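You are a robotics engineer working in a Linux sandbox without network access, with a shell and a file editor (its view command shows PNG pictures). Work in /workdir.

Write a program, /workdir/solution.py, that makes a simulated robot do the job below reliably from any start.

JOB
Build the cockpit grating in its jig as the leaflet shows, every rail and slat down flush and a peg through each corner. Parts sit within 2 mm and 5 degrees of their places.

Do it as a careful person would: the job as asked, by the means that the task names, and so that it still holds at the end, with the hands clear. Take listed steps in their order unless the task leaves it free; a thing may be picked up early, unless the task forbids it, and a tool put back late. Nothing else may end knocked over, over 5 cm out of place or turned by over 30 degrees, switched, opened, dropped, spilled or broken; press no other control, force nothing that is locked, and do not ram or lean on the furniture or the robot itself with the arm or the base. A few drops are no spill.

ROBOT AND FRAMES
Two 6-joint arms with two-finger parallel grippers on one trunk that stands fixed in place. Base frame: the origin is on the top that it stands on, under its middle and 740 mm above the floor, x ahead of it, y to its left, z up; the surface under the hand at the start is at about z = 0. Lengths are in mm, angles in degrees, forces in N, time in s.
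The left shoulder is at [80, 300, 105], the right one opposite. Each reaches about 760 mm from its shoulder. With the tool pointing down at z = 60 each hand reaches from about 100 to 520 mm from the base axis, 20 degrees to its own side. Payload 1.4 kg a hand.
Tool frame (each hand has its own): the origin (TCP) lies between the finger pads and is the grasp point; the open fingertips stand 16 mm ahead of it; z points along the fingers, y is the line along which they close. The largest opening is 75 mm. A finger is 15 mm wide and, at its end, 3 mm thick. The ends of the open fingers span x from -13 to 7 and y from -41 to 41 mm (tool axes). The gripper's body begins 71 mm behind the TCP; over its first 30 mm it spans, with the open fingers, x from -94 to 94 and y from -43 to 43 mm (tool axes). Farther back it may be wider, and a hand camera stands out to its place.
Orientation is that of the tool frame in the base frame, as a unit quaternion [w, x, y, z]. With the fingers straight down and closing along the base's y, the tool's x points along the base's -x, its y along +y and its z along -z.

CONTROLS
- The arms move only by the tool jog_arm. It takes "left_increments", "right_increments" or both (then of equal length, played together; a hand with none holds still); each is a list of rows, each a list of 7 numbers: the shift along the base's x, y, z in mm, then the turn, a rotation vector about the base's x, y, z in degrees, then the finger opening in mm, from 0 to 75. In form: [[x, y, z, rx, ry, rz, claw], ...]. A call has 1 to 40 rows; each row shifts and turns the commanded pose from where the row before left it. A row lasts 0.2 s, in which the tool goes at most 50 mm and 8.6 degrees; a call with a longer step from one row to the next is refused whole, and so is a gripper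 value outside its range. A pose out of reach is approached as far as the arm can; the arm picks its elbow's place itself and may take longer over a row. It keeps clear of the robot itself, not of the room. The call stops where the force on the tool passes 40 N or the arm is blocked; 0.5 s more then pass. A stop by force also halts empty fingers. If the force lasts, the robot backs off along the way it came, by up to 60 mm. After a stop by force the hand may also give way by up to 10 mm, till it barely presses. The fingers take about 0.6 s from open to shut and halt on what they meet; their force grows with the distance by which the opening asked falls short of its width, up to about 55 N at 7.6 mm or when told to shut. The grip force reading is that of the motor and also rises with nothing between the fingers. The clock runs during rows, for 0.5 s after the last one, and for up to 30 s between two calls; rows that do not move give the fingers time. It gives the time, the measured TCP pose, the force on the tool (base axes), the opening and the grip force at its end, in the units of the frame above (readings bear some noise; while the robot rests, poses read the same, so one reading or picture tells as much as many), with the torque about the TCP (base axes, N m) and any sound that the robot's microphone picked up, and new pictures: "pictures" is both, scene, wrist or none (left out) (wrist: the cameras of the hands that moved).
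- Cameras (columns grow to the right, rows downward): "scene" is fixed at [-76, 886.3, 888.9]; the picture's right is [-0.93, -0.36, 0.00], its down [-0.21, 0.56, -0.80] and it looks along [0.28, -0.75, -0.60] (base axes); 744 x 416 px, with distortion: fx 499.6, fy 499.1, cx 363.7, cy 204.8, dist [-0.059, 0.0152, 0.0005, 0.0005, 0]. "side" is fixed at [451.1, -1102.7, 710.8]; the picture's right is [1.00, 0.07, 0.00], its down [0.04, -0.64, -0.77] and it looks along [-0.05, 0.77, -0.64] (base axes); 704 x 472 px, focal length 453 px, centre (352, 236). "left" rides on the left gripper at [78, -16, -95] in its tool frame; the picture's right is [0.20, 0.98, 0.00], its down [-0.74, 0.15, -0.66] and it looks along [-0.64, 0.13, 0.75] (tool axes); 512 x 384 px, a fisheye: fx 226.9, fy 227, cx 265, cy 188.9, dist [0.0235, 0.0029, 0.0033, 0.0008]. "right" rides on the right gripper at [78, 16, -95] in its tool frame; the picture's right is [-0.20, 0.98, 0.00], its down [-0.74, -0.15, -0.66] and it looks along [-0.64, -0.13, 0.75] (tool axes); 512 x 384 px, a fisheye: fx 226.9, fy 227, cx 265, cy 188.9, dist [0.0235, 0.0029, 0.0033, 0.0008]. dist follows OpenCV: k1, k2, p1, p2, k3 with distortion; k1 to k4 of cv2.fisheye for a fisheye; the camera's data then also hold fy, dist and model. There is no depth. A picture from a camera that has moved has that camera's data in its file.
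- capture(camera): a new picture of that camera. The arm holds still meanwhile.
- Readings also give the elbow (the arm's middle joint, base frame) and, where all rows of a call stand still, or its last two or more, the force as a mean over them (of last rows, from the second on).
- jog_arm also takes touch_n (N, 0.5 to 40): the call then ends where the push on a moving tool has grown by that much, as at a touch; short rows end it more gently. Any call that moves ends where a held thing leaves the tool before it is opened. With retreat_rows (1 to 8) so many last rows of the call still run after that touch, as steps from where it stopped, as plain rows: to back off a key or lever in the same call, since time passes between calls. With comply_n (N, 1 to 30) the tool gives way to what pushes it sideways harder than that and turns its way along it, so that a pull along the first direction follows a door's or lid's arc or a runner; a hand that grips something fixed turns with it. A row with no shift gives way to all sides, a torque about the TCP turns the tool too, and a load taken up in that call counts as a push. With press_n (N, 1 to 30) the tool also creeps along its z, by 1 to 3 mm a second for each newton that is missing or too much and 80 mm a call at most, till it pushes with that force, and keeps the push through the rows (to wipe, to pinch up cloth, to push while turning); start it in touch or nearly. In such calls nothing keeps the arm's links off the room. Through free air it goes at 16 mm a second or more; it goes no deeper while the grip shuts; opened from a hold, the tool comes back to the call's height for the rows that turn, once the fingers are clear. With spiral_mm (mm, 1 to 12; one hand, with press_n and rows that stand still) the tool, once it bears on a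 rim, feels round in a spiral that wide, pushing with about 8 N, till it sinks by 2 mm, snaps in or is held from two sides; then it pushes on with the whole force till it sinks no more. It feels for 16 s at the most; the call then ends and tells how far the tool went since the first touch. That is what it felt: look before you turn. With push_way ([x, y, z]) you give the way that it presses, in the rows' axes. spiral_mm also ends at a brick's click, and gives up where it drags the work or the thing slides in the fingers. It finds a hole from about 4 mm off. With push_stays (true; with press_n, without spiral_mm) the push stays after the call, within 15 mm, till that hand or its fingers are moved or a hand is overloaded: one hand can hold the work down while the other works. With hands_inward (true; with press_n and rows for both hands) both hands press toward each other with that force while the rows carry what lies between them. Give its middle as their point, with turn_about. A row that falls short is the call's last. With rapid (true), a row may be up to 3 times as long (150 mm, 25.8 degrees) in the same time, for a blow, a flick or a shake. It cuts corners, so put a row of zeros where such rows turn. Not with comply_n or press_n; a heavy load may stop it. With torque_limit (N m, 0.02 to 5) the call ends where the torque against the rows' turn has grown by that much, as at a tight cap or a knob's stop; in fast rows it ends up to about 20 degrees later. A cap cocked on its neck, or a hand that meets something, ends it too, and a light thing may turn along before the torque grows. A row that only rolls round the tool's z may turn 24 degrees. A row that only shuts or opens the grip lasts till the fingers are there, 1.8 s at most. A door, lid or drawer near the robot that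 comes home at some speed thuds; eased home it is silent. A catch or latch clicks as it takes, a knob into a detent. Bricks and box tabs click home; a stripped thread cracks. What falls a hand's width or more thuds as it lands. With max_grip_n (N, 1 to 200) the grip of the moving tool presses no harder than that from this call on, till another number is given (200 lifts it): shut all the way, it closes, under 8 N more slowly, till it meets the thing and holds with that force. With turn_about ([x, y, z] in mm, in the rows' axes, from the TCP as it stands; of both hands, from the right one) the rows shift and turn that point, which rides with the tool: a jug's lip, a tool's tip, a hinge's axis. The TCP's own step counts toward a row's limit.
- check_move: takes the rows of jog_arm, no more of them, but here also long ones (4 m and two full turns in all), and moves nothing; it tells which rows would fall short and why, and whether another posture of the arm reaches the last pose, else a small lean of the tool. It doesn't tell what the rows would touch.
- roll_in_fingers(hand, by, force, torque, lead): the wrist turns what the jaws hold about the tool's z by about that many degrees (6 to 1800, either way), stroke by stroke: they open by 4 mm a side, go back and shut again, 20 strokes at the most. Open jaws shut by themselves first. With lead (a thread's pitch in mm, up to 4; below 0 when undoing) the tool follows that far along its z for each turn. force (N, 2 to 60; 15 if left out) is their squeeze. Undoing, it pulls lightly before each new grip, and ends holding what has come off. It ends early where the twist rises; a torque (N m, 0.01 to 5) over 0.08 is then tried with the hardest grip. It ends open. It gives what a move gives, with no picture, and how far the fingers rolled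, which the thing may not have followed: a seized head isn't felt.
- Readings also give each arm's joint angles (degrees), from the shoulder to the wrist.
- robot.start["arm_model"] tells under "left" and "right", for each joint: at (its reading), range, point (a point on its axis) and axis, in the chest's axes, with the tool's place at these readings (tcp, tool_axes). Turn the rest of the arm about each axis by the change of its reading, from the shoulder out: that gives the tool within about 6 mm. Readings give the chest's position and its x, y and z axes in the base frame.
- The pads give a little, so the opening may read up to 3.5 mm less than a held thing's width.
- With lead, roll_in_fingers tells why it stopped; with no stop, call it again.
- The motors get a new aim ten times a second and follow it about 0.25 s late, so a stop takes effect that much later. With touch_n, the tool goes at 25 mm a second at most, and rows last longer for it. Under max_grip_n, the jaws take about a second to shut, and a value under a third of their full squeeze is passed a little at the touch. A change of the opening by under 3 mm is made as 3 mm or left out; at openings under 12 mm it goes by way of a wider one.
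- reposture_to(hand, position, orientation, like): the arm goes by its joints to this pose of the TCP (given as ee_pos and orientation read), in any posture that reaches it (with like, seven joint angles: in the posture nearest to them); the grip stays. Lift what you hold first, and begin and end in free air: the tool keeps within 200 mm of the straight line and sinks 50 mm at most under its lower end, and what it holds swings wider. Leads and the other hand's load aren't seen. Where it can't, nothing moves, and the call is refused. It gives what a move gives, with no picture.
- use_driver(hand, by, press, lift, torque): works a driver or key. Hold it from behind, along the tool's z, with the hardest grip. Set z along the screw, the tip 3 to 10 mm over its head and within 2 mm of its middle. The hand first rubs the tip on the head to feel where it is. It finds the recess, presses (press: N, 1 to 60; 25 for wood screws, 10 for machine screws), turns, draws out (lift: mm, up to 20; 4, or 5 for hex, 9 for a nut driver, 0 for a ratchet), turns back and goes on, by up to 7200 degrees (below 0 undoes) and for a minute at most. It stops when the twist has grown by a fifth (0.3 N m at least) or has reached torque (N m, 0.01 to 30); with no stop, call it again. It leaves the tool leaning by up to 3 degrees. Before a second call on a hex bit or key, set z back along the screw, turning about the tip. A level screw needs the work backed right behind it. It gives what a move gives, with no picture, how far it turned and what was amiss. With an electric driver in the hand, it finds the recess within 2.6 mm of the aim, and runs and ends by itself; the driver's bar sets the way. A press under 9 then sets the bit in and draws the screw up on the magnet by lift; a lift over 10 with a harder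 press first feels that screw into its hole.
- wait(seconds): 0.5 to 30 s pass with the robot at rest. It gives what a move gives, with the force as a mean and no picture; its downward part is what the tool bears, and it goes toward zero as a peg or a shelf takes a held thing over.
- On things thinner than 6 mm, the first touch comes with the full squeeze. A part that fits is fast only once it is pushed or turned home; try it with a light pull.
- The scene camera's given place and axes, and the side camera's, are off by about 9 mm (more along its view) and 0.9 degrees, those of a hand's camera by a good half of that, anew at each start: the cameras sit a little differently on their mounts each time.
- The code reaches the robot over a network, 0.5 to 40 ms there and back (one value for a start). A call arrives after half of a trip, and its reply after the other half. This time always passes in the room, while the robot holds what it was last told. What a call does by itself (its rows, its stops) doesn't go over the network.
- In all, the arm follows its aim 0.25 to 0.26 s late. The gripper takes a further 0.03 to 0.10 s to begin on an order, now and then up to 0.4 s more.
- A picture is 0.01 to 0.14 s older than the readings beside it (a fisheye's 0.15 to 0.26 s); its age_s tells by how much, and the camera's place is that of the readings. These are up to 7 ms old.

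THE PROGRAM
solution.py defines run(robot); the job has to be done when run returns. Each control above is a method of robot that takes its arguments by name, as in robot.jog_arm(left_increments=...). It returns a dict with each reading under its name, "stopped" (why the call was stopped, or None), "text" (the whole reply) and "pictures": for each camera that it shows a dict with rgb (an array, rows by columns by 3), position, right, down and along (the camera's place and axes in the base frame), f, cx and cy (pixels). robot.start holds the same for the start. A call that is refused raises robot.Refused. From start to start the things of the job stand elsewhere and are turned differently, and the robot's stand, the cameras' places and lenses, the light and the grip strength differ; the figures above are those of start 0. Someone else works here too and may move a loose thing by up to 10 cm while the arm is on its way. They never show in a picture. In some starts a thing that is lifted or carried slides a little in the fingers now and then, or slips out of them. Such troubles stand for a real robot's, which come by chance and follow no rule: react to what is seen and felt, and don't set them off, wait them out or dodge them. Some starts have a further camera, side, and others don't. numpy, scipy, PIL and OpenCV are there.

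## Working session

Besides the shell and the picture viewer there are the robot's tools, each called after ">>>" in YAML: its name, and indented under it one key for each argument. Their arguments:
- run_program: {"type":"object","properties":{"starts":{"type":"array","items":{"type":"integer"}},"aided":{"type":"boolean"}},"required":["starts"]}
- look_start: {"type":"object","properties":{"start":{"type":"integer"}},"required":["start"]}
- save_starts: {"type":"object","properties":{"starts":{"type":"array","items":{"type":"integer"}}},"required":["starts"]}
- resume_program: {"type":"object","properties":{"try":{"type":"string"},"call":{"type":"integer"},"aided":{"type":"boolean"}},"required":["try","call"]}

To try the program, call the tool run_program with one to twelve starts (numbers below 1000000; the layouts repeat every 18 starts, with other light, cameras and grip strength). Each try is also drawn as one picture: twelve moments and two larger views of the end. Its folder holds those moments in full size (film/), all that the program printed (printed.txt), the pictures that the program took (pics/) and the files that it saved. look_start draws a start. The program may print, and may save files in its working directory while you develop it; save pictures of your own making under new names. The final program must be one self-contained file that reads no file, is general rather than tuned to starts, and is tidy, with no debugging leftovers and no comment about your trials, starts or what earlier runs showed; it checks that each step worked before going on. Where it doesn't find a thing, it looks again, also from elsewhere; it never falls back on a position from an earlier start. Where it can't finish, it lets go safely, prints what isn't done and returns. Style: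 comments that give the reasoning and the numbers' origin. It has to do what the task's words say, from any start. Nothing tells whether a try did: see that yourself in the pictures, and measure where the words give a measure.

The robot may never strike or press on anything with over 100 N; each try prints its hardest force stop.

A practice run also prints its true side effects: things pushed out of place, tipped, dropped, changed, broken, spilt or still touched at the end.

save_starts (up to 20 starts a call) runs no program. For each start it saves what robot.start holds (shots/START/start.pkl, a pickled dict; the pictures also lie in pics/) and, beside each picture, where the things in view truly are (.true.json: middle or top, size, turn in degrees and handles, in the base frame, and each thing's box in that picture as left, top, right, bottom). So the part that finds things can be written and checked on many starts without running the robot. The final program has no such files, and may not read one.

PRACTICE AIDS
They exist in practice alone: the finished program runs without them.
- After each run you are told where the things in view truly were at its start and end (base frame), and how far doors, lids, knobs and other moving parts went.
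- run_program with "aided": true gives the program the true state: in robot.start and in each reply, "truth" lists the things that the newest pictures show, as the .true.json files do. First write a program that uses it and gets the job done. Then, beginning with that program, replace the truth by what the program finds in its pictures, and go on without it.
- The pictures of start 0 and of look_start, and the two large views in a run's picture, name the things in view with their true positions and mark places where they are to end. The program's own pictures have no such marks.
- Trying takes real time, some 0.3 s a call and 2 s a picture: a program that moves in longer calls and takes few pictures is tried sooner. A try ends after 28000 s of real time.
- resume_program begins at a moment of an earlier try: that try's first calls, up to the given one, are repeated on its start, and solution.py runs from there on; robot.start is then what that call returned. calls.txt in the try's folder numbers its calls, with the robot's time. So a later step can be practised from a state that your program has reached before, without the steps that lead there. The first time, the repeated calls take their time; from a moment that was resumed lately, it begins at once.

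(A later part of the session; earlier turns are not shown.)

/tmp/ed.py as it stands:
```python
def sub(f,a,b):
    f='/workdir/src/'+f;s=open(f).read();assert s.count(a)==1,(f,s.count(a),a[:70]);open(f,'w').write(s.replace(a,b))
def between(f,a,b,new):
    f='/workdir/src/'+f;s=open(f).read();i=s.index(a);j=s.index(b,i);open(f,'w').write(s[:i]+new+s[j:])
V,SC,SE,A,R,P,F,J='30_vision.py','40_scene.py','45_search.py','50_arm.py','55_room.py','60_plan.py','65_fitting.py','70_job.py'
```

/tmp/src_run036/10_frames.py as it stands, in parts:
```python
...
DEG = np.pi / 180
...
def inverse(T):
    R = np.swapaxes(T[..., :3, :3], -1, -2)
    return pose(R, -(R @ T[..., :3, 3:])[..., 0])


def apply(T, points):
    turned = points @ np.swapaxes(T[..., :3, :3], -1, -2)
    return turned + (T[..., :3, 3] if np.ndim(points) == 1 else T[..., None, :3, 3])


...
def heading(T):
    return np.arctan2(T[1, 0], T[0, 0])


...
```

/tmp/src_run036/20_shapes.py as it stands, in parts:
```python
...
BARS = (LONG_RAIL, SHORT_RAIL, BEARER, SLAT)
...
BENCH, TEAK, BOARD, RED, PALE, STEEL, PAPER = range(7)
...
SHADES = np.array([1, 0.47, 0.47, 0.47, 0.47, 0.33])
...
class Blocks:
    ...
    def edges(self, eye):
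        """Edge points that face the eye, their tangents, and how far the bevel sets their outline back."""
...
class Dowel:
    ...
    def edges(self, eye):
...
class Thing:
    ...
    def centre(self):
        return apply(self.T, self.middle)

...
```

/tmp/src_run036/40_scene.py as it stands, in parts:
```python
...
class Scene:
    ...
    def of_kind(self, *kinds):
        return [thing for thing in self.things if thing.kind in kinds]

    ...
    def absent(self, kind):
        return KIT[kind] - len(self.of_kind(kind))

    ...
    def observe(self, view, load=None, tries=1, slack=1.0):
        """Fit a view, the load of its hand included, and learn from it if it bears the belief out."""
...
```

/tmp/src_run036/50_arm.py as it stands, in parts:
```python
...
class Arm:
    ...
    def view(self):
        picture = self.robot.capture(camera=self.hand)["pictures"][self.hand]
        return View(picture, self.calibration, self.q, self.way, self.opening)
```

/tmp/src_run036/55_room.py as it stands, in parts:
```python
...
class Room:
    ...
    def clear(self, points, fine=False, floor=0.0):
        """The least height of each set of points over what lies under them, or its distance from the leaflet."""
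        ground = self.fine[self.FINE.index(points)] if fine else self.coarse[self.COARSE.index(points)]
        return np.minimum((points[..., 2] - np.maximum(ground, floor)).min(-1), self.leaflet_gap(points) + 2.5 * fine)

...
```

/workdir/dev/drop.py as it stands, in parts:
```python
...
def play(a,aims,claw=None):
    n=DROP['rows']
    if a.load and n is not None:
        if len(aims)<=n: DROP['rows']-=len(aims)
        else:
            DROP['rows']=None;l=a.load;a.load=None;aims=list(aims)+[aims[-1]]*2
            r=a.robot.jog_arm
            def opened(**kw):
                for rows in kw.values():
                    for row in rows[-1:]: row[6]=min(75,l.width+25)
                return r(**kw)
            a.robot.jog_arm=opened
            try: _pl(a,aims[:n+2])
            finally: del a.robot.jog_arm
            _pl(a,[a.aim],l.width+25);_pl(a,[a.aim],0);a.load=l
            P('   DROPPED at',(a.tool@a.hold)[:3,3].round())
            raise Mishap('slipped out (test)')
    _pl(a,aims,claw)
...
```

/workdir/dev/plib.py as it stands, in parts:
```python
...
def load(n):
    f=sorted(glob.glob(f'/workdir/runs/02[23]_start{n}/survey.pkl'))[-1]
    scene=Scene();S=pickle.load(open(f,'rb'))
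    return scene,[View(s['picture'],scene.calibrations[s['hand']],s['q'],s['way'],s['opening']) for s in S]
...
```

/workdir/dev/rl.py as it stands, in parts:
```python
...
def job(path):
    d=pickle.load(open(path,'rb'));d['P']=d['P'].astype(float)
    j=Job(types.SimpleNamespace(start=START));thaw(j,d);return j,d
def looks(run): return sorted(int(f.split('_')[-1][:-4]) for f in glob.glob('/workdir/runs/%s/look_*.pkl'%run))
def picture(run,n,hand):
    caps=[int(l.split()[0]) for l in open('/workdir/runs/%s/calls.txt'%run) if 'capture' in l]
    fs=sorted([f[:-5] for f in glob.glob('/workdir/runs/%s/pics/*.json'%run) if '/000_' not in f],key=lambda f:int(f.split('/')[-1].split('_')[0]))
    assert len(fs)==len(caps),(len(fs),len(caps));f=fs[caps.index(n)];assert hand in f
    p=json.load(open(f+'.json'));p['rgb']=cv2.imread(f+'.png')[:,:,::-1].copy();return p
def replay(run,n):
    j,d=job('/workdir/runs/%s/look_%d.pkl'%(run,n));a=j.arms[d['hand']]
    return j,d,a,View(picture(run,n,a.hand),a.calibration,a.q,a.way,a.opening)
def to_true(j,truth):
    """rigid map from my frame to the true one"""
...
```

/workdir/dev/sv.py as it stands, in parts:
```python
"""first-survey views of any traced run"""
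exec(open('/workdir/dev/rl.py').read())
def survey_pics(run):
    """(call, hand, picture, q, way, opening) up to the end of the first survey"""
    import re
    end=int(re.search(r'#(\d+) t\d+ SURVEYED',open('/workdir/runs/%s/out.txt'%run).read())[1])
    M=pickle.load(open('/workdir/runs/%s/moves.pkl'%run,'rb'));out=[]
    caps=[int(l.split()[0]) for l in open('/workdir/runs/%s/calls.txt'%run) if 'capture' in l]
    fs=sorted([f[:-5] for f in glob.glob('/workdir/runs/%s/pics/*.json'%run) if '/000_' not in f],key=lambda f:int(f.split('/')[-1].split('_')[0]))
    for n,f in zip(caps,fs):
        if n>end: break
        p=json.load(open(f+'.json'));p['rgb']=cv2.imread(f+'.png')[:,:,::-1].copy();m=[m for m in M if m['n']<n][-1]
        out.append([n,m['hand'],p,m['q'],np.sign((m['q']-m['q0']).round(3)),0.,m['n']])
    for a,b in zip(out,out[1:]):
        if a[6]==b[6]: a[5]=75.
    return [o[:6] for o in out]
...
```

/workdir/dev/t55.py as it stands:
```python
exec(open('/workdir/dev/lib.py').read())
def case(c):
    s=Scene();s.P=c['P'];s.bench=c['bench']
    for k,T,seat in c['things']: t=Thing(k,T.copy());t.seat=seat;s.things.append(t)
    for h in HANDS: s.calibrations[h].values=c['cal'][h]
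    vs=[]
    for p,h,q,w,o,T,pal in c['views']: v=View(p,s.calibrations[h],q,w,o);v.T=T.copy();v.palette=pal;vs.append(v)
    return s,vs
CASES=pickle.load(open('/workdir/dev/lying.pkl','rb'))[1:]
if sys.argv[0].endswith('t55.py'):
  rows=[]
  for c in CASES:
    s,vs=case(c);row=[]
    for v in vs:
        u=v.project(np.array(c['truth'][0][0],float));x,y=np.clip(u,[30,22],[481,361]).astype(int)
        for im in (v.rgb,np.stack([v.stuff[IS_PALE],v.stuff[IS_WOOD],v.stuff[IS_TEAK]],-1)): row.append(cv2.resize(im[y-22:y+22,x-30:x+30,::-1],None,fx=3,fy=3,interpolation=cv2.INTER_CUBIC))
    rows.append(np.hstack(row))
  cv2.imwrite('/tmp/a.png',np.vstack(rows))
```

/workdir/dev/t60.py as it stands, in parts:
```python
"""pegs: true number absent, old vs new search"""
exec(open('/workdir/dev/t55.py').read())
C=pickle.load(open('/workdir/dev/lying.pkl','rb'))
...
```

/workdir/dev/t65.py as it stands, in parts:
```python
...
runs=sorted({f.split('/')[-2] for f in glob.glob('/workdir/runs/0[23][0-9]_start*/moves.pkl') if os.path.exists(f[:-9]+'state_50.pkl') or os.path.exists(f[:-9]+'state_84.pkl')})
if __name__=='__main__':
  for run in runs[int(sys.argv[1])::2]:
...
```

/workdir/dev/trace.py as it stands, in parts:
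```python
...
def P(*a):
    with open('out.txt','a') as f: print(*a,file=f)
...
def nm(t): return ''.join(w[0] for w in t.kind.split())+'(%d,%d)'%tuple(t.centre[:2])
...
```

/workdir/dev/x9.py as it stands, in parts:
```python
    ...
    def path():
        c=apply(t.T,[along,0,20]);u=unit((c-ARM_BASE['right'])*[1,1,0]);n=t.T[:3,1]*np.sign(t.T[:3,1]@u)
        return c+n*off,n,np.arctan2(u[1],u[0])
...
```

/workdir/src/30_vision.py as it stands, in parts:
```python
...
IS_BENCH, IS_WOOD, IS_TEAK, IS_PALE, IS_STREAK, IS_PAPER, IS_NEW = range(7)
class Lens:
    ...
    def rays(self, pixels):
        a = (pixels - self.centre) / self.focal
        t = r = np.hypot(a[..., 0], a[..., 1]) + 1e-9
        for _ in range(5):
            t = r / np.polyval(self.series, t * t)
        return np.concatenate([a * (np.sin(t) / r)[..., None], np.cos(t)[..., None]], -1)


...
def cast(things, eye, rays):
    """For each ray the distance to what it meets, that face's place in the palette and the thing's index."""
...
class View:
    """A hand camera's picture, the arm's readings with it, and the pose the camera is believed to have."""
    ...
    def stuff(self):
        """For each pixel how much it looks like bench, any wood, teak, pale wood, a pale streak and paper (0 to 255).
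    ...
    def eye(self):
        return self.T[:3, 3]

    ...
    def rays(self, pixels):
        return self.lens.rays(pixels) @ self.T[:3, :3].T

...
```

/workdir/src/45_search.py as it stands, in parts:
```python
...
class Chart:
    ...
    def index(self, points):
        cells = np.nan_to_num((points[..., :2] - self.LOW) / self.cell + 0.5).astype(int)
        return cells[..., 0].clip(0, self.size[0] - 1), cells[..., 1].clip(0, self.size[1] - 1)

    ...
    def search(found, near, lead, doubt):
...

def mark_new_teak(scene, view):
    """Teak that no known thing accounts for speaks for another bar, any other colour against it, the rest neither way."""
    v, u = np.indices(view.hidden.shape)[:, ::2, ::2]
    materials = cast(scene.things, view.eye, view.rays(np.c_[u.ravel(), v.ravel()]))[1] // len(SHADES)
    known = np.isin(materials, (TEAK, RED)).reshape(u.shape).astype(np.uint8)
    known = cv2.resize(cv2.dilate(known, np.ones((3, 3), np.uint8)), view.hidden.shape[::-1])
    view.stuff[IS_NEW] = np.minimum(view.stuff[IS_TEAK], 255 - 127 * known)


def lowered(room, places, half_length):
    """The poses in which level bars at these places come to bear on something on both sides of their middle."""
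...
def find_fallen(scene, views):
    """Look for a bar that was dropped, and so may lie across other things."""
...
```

```bash
cd /workdir && cat > dev/t68.py <<'EOF'
"""collect the inspections after bar drops -> dev/fallen.pkl (args: run patterns)"""
exec(open('/workdir/dev/rl.py').read())
import re
F='/workdir/dev/fallen.pkl';cases=pickle.load(open(F,'rb')) if os.path.exists(F) else [];have={(c['run'],c['ns'][0]) for c in cases}
for run in sorted(f[14:] for p in sys.argv[1:] for f in glob.glob('/workdir/runs/%s_*'%p)):
    L=open('/workdir/runs/%s/out.txt'%run).read().split('\n');alln=looks(run)
    for i,l in enumerate(L[:-3]):
        if 'MISHAP' in l and 'slipped out' in l and re.search('LOST (lr|sr|lb|cs)',L[i+1]):
            k=next((k for k in range(i,len(L)) if 'INSPECT' in L[k]),None);ns=[]
            for m in L[k+1:] if k else []:
                if 'LOST' in m: continue
                if not m.strip().startswith('look'): break
                ns.append(int(m.split()[1]))
            if len(ns)<3 or (run,ns[0]) in have: continue
            j,d=job('/workdir/runs/%s/look_%d.pkl'%(run,ns[-1]));s=j.scene;views=[]
            for n in ns:
                jj,dd,a,v=replay(run,n);v=View(picture(run,n,a.hand),s.calibrations[a.hand],a.q,a.way,a.opening);s.observe(v,tries=2);views.append(v)
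            tr=[];M=d['truth'] and to_true(j,d['truth'])
            if M is not None:
                for n in [n for n in alln if n>ns[0]][:3]:
                    for t in pickle.load(open('/workdir/runs/%s/look_%d.pkl'%(run,n),'rb'))['truth']:
                        c=apply(inverse(M),np.array(t['centre'],float))
                        if t['name'] in BARS and s.absent(t['name']) and all(np.linalg.norm(k.centre-c)>14 for k in s.of_kind(t['name'])): tr=[c.round(),t['yaw'],t['tilt']]
            cases.append(dict(run=run,ns=ns,truth=tr,P=s.P.astype(np.float32),bench=s.bench,things=[(t.kind,t.T,t.seat) for t in s.things],cal={h:c.values for h,c in s.calibrations.items()},
                views=[(picture(run,n,v.calibration.hand),v.calibration.hand,v.q,v.way,v.opening,v.T,v.palette) for n,v in zip(ns,views)]))
pickle.dump(cases,open(F,'wb'));print(len(cases))
EOF
cat > dev/t69.py <<'EOF'
"""find_fallen on real drops: t69.py [OLD] part/of | indices"""
exec(open('/workdir/dev/t55.py').read())
C=pickle.load(open('/workdir/dev/fallen.pkl','rb'));A=sys.argv[1:]
if A[0]=='OLD': A=A[1:];_s=open('/tmp/src_run036/45_search.py').read();exec(_s[_s.index('def mark_new'):])
LOG=[];_c=confirm
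def confirm(scene,views,thing,doubt): s=_c(scene,views,thing,doubt);LOG.append(s);return s
def prepared(c):
    s,vs=case(c);s.P=s.P.astype(float)+1e-9*np.eye(len(s.P));s.P=(s.P+s.P.T)/2
    for v in vs: s.observe(v)
    return s,vs
if __name__=='__main__' and 't69' in sys.argv[0]:
  for i in list(range(len(C)))[int(A[0].split('/')[0])::int(A[0].split('/')[1])] if '/' in A[0] else map(int,A):
    c=C[i];s,vs=prepared(c);n=len(s.things);LOG.clear();t=time.time();find_fallen(s,vs);f=s.things[-1];tr=c['truth']
    res='%s h%d up%d'%(nm(f) if 'nm' in globals() else f.centre.round().astype(int).tolist(),heading(f.T)/DEG,np.arccos(f.T[2,2])/DEG) if len(s.things)>n else 'NONE'
    print(i,c['run'][1:3]+'_'+c['run'][9:],c['ns'][0],res,'%.2f@%d'%(max(LOG),np.argmax(LOG)//4) if LOG else '',('z%d yaw%d tilt%d '%(tr[0][2],tr[1],tr[2])+('d%d'%np.linalg.norm(f.centre-tr[0]) if len(s.things)>n else str(tr[0][:2]))) if tr else '','%ds'%(time.time()-t),flush=True)
EOF
timeout 580 python dev/t68.py 029 030 034 037
```

```text
33
```

```bash
cd /workdir && cat > /tmp/e1.py <<'EOF'
exec(open('/tmp/ed.py').read())
between(SE,"def mark_new_teak(","def lowered(",'''def mark_new_teak(scene, view):
    """How much each pixel speaks for a bar that isn't known.

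    Teak that no known thing accounts for does, and any other colour speaks against it. On known
    teak it goes by the known things' edges, which a bar that lies on top would hide.
    """
    v, u = np.indices(view.hidden.shape)[:, ::2, ::2]
    materials = cast(scene.things, view.eye, view.rays(np.c_[u.ravel(), v.ravel()]))[1] // len(SHADES)
    known = np.isin(materials, (TEAK, RED)).reshape(u.shape).astype(np.uint8)
    known = cv2.resize(cv2.dilate(known, np.ones((3, 3), np.uint8)), view.hidden.shape[::-1])
    marks = np.zeros((2, *known.shape))
    if view.edges:
        u, v = view.edges.uv[view.edges.telling].round().astype(int).T
        marks[(view.edges.weight[view.edges.telling] > 0.15).astype(int), v, u] = 1
    hidden, shown = (cv2.GaussianBlur(image, (0, 0), 2.5) for image in marks)
    belief = 1 - known / 2 + (hidden - shown) / (hidden + shown + 0.02) / 2
    view.stuff[IS_NEW] = np.minimum(view.stuff[IS_TEAK], 255 * belief).astype(np.uint8)


''')
EOF
python /tmp/e1.py; (timeout 580 python dev/t69.py OLD 0/1 > /tmp/a.txt 2>&1 & timeout 580 python dev/t69.py 0/1 > /tmp/b.txt 2>&1; wait); paste -d'|' <(cut -c1-75 /tmp/b.txt) <(cut -d' ' -f4- /tmp/a.txt | sed -E 's/ z[0-9]+ yaw.*tilt[0-9]+//; s/ [0-9]+s$//')
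```

```text
0 30_12 65 [411, 291, 9] h85 up1 0.90@0 z10 yaw87 tilt0 d1 7s|[411, 291, 9] h85 up1 0.90@0 d1
1 30_12 84 [564, 291, 10] h109 up0 0.92@0 z10 yaw110 tilt0 d0 7s|[564, 291, 10] h109 up0 0.92@0 d0
2 30_12 108 [111, -704, 11] h19 up90 0.86@0 z10 yaw21 tilt90 d1 7s|[111, -704, 11] h19 up90 0.86@0 d1
3 30_12 154 [507, 212, 9] h80 up177 0.90@0 z10 yaw81 tilt180 d1 10s|[507, 212, 9] h80 up177 0.90@0 d1
4 30_12 229 [159, -18, 10] h38 up179 0.91@3 z89 yaw56 tilt66 d82 6s|[159, -18, 10] h38 up179 0.91@3 d82
5 30_12 302 [336, 71, 10] h-7 up0 0.88@0 z10 yaw-6 tilt0 d1 15s|[336, 71, 10] h-7 up0 0.88@0 d1
6 30_12 322 [64, -687, 10] h142 up0 0.91@0 z10 yaw143 tilt0 d0 11s|[64, -687, 10] h142 up0 0.91@0 d0
7 30_12 342 [282, 324, 10] h65 up90 0.88@0 z10 yaw66 tilt90 d0 9s|[282, 324, 10] h65 up90 0.88@0 d0
8 30_12 387 [110, -498, 10] h76 up1 0.93@0 z10 yaw77 tilt0 d0 8s|[110, -498, 10] h76 up1 0.93@0 d0
9 30_16 66 [219, -787, 10] h153 up0 0.85@0 z10 yaw154 tilt0 d1 8s|[219, -787, 10] h153 up0 0.85@0 d1
10 30_16 86 [53, -580, 9] h-33 up178 0.86@11 z10 yaw-34 tilt180 d0 14s|[53, -580, 9] h-33 up178 0.86@11 d0
11 30_16 101 [19, -610, 10] h-42 up1 0.81@8 z10 yaw-42 tilt0 d0 11s|[19, -610, 10] h-42 up1 0.81@8 d0
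12 30_16 120 [317, -543, 9] h81 up177 0.88@3 z10 yaw82 tilt180 d1 15s|[317, -543, 9] h81 up177 0.88@3 d1
13 30_8 65 [153, -770, 10] h25 up0 0.80@4 z10 yaw25 tilt0 d0 13s|[153, -770, 10] h25 up0 0.80@4 d0
14 30_8 85 [-21, -697, 10] h77 up2 0.96@1 z10 yaw77 tilt0 d1 7s|[-21, -697, 10] h77 up2 0.96@1 d1
15 30_8 107 [264, 403, 9] h-21 up1 0.89@2 z10 yaw-22 tilt0 d0 12s|[264, 403, 9] h-21 up1 0.89@2 d0
16 30_8 131 [15, -605, 10] h125 up178 0.85@4 z13 yaw-56 tilt148 d2 6s|[15, -605, 10] h125 up178 0.85@4 d2
17 30_8 202 [498, 171, 10] h130 up89 0.89@5 z10 yaw131 tilt90 d0 6s|[498, 171, 10] h130 up89 0.89@5 d0
18 30_8 247 [361, 214, 10] h-14 up0 0.91@10 z10 yaw-15 tilt0 d0 12s|[361, 214, 10] h-14 up0 0.91@10 d0
19 30_8 268 [255, -788, 11] h-5 up0 0.82@0 z10 yaw-6 tilt0 d0 12s|[255, -788, 11] h-5 up0 0.82@0 d0
20 30_8 288 [-115, -565, 11] h95 up89 0.85@0 z10 yaw-85 tilt90 d0 6s|[-115, -565, 11] h95 up89 0.85@0 d0
21 30_8 333 [289, 376, 17] h-161 up89 0.88@1 z16 yaw18 tilt90 d1 13s|[289, 376, 17] h-161 up89 0.88@1 d1
22 34_37 158 [392, -31, 10] h7 up0 0.84@0 z10 yaw8 tilt0 d0 17s|[392, -31, 10] h7 up0 0.84@0 d0
23 34_37 200 [262, -393, 26] h-159 up3 0.79@0 z27 yaw-159 tilt4 d1 14s|[262, -392, 26] h-159 up3 0.79@2 d1
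24 34_37 219 [268, -382, 26] h-154 up2 0.78@6 z26 yaw-154 tilt4 d0 11s|[269, -382, 26] h-154 up2 0.78@8 d0
25 34_48 146 [325, -456, 11] h89 up1 0.86@0 z10 yaw89 tilt0 d1 13s|[325, -456, 11] h89 up1 0.86@0 d1
26 37_55 332 [347, 86, 10] h46 up0 0.86@0  15s|[347, 86, 10] h46 up0 0.86@0 
27 37_55 451 [-40, -553, 11] h-155 up1 0.86@2  19s|[-40, -553, 11] h-155 up1 0.86@2 
28 37_55 580 [493, -261, 22] h-19 up1 0.78@0  21s|[492, -261, 22] h-19 up1 0.77@4 
29 37_56 375 NONE 0.61@5  6s|NONE 0.62@5 
30 37_70 105 [418, -402, 30] h96 up1 0.80@6  13s|[418, -402, 31] h96 up1 0.76@6 
31 37_71 323 [435, -388, 16] h95 up176 0.83@0  7s|[435, -388, 16] h95 up176 0.83@0 
32 37_71 507 [490, 86, 10] h8 up89 0.89@0  5s|[490, 86, 10] h8 up89 0.89@0 
```

```bash
cd /workdir && ls src dev | head -150 && wc -l src/*.py
```

```text
dev:
a.png
b.png
ba4.pkl
base0.py
boot0.pkl
boot_0.pkl
boot_1.pkl
boot_10.pkl
boot_12.pkl
boot_13.pkl
boot_14.pkl
boot_15.pkl
boot_16.pkl
boot_17.pkl
boot_2.pkl
boot_3.pkl
boot_4.pkl
boot_5.pkl
boot_6.pkl
boot_7.pkl
boot_8.pkl
boot_9.pkl
build.py
col.py
colours.pkl
drop.py
fallen.pkl
h.py
kin.py
layouts.png
layouts.py
lib.py
lying.pkl
mock.py
mockrun
mont.py
o.py
pg.py
plib.py
rl.py
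s.py
sv.py
t1.py
t10.py
t11.py
t12.py
t13.py
t14.py
t15.py
t16.py
t17.py
t18.py
t19.py
t2.py
t20.py
t21.py
t22.py
t23.py
t24.py
t25.py
t26.py
t27.py
t28.py
t29.py
t3.py
t30.py
t31.py
t32.py
t33.py
t34.py
t35.py
t36.py
t37.py
t38.py
t39.py
t4.py
t40.py
t41.py
t42.py
t43.py
t44.py
t45.py
t46.py
t47.py
t48.py
t49.py
t5.py
t50.py
t51.py
t52.py
t53.py
t54.py
t55.py
t56.py
t57.py
t58.py
t59.py
t6.py
t60.py
t61.py
t62.py
t63.py
t64.py
t65.py
t66.py
t67.py
t68.py
t69.py
t7.py
t8.py
t9.py
top.py
trace.py
up.py
v.sh
vis0.py
vis1.py
w.py
world_0.pkl
world_1.pkl
world_10.pkl
world_12.pkl
world_13.pkl
world_14.pkl
world_15.pkl
world_16.pkl
world_17.pkl
world_2.pkl
world_3.pkl
world_4.pkl
world_5.pkl
world_6.pkl
world_7.pkl
world_8.pkl
world_9.pkl
x1.py
x2.py
x3.py
x4.py
x5.py
x6.py
x7.py
x8.py
x9.py
x_base.py
y1.py
y2.py
z.py
z_drop.py
   241 src/10_frames.py
   245 src/20_shapes.py
   363 src/30_vision.py
   165 src/40_scene.py
   350 src/45_search.py
   172 src/50_arm.py
   155 src/55_room.py
   331 src/60_plan.py
    78 src/65_fitting.py
   502 src/70_job.py
  2602 total
```

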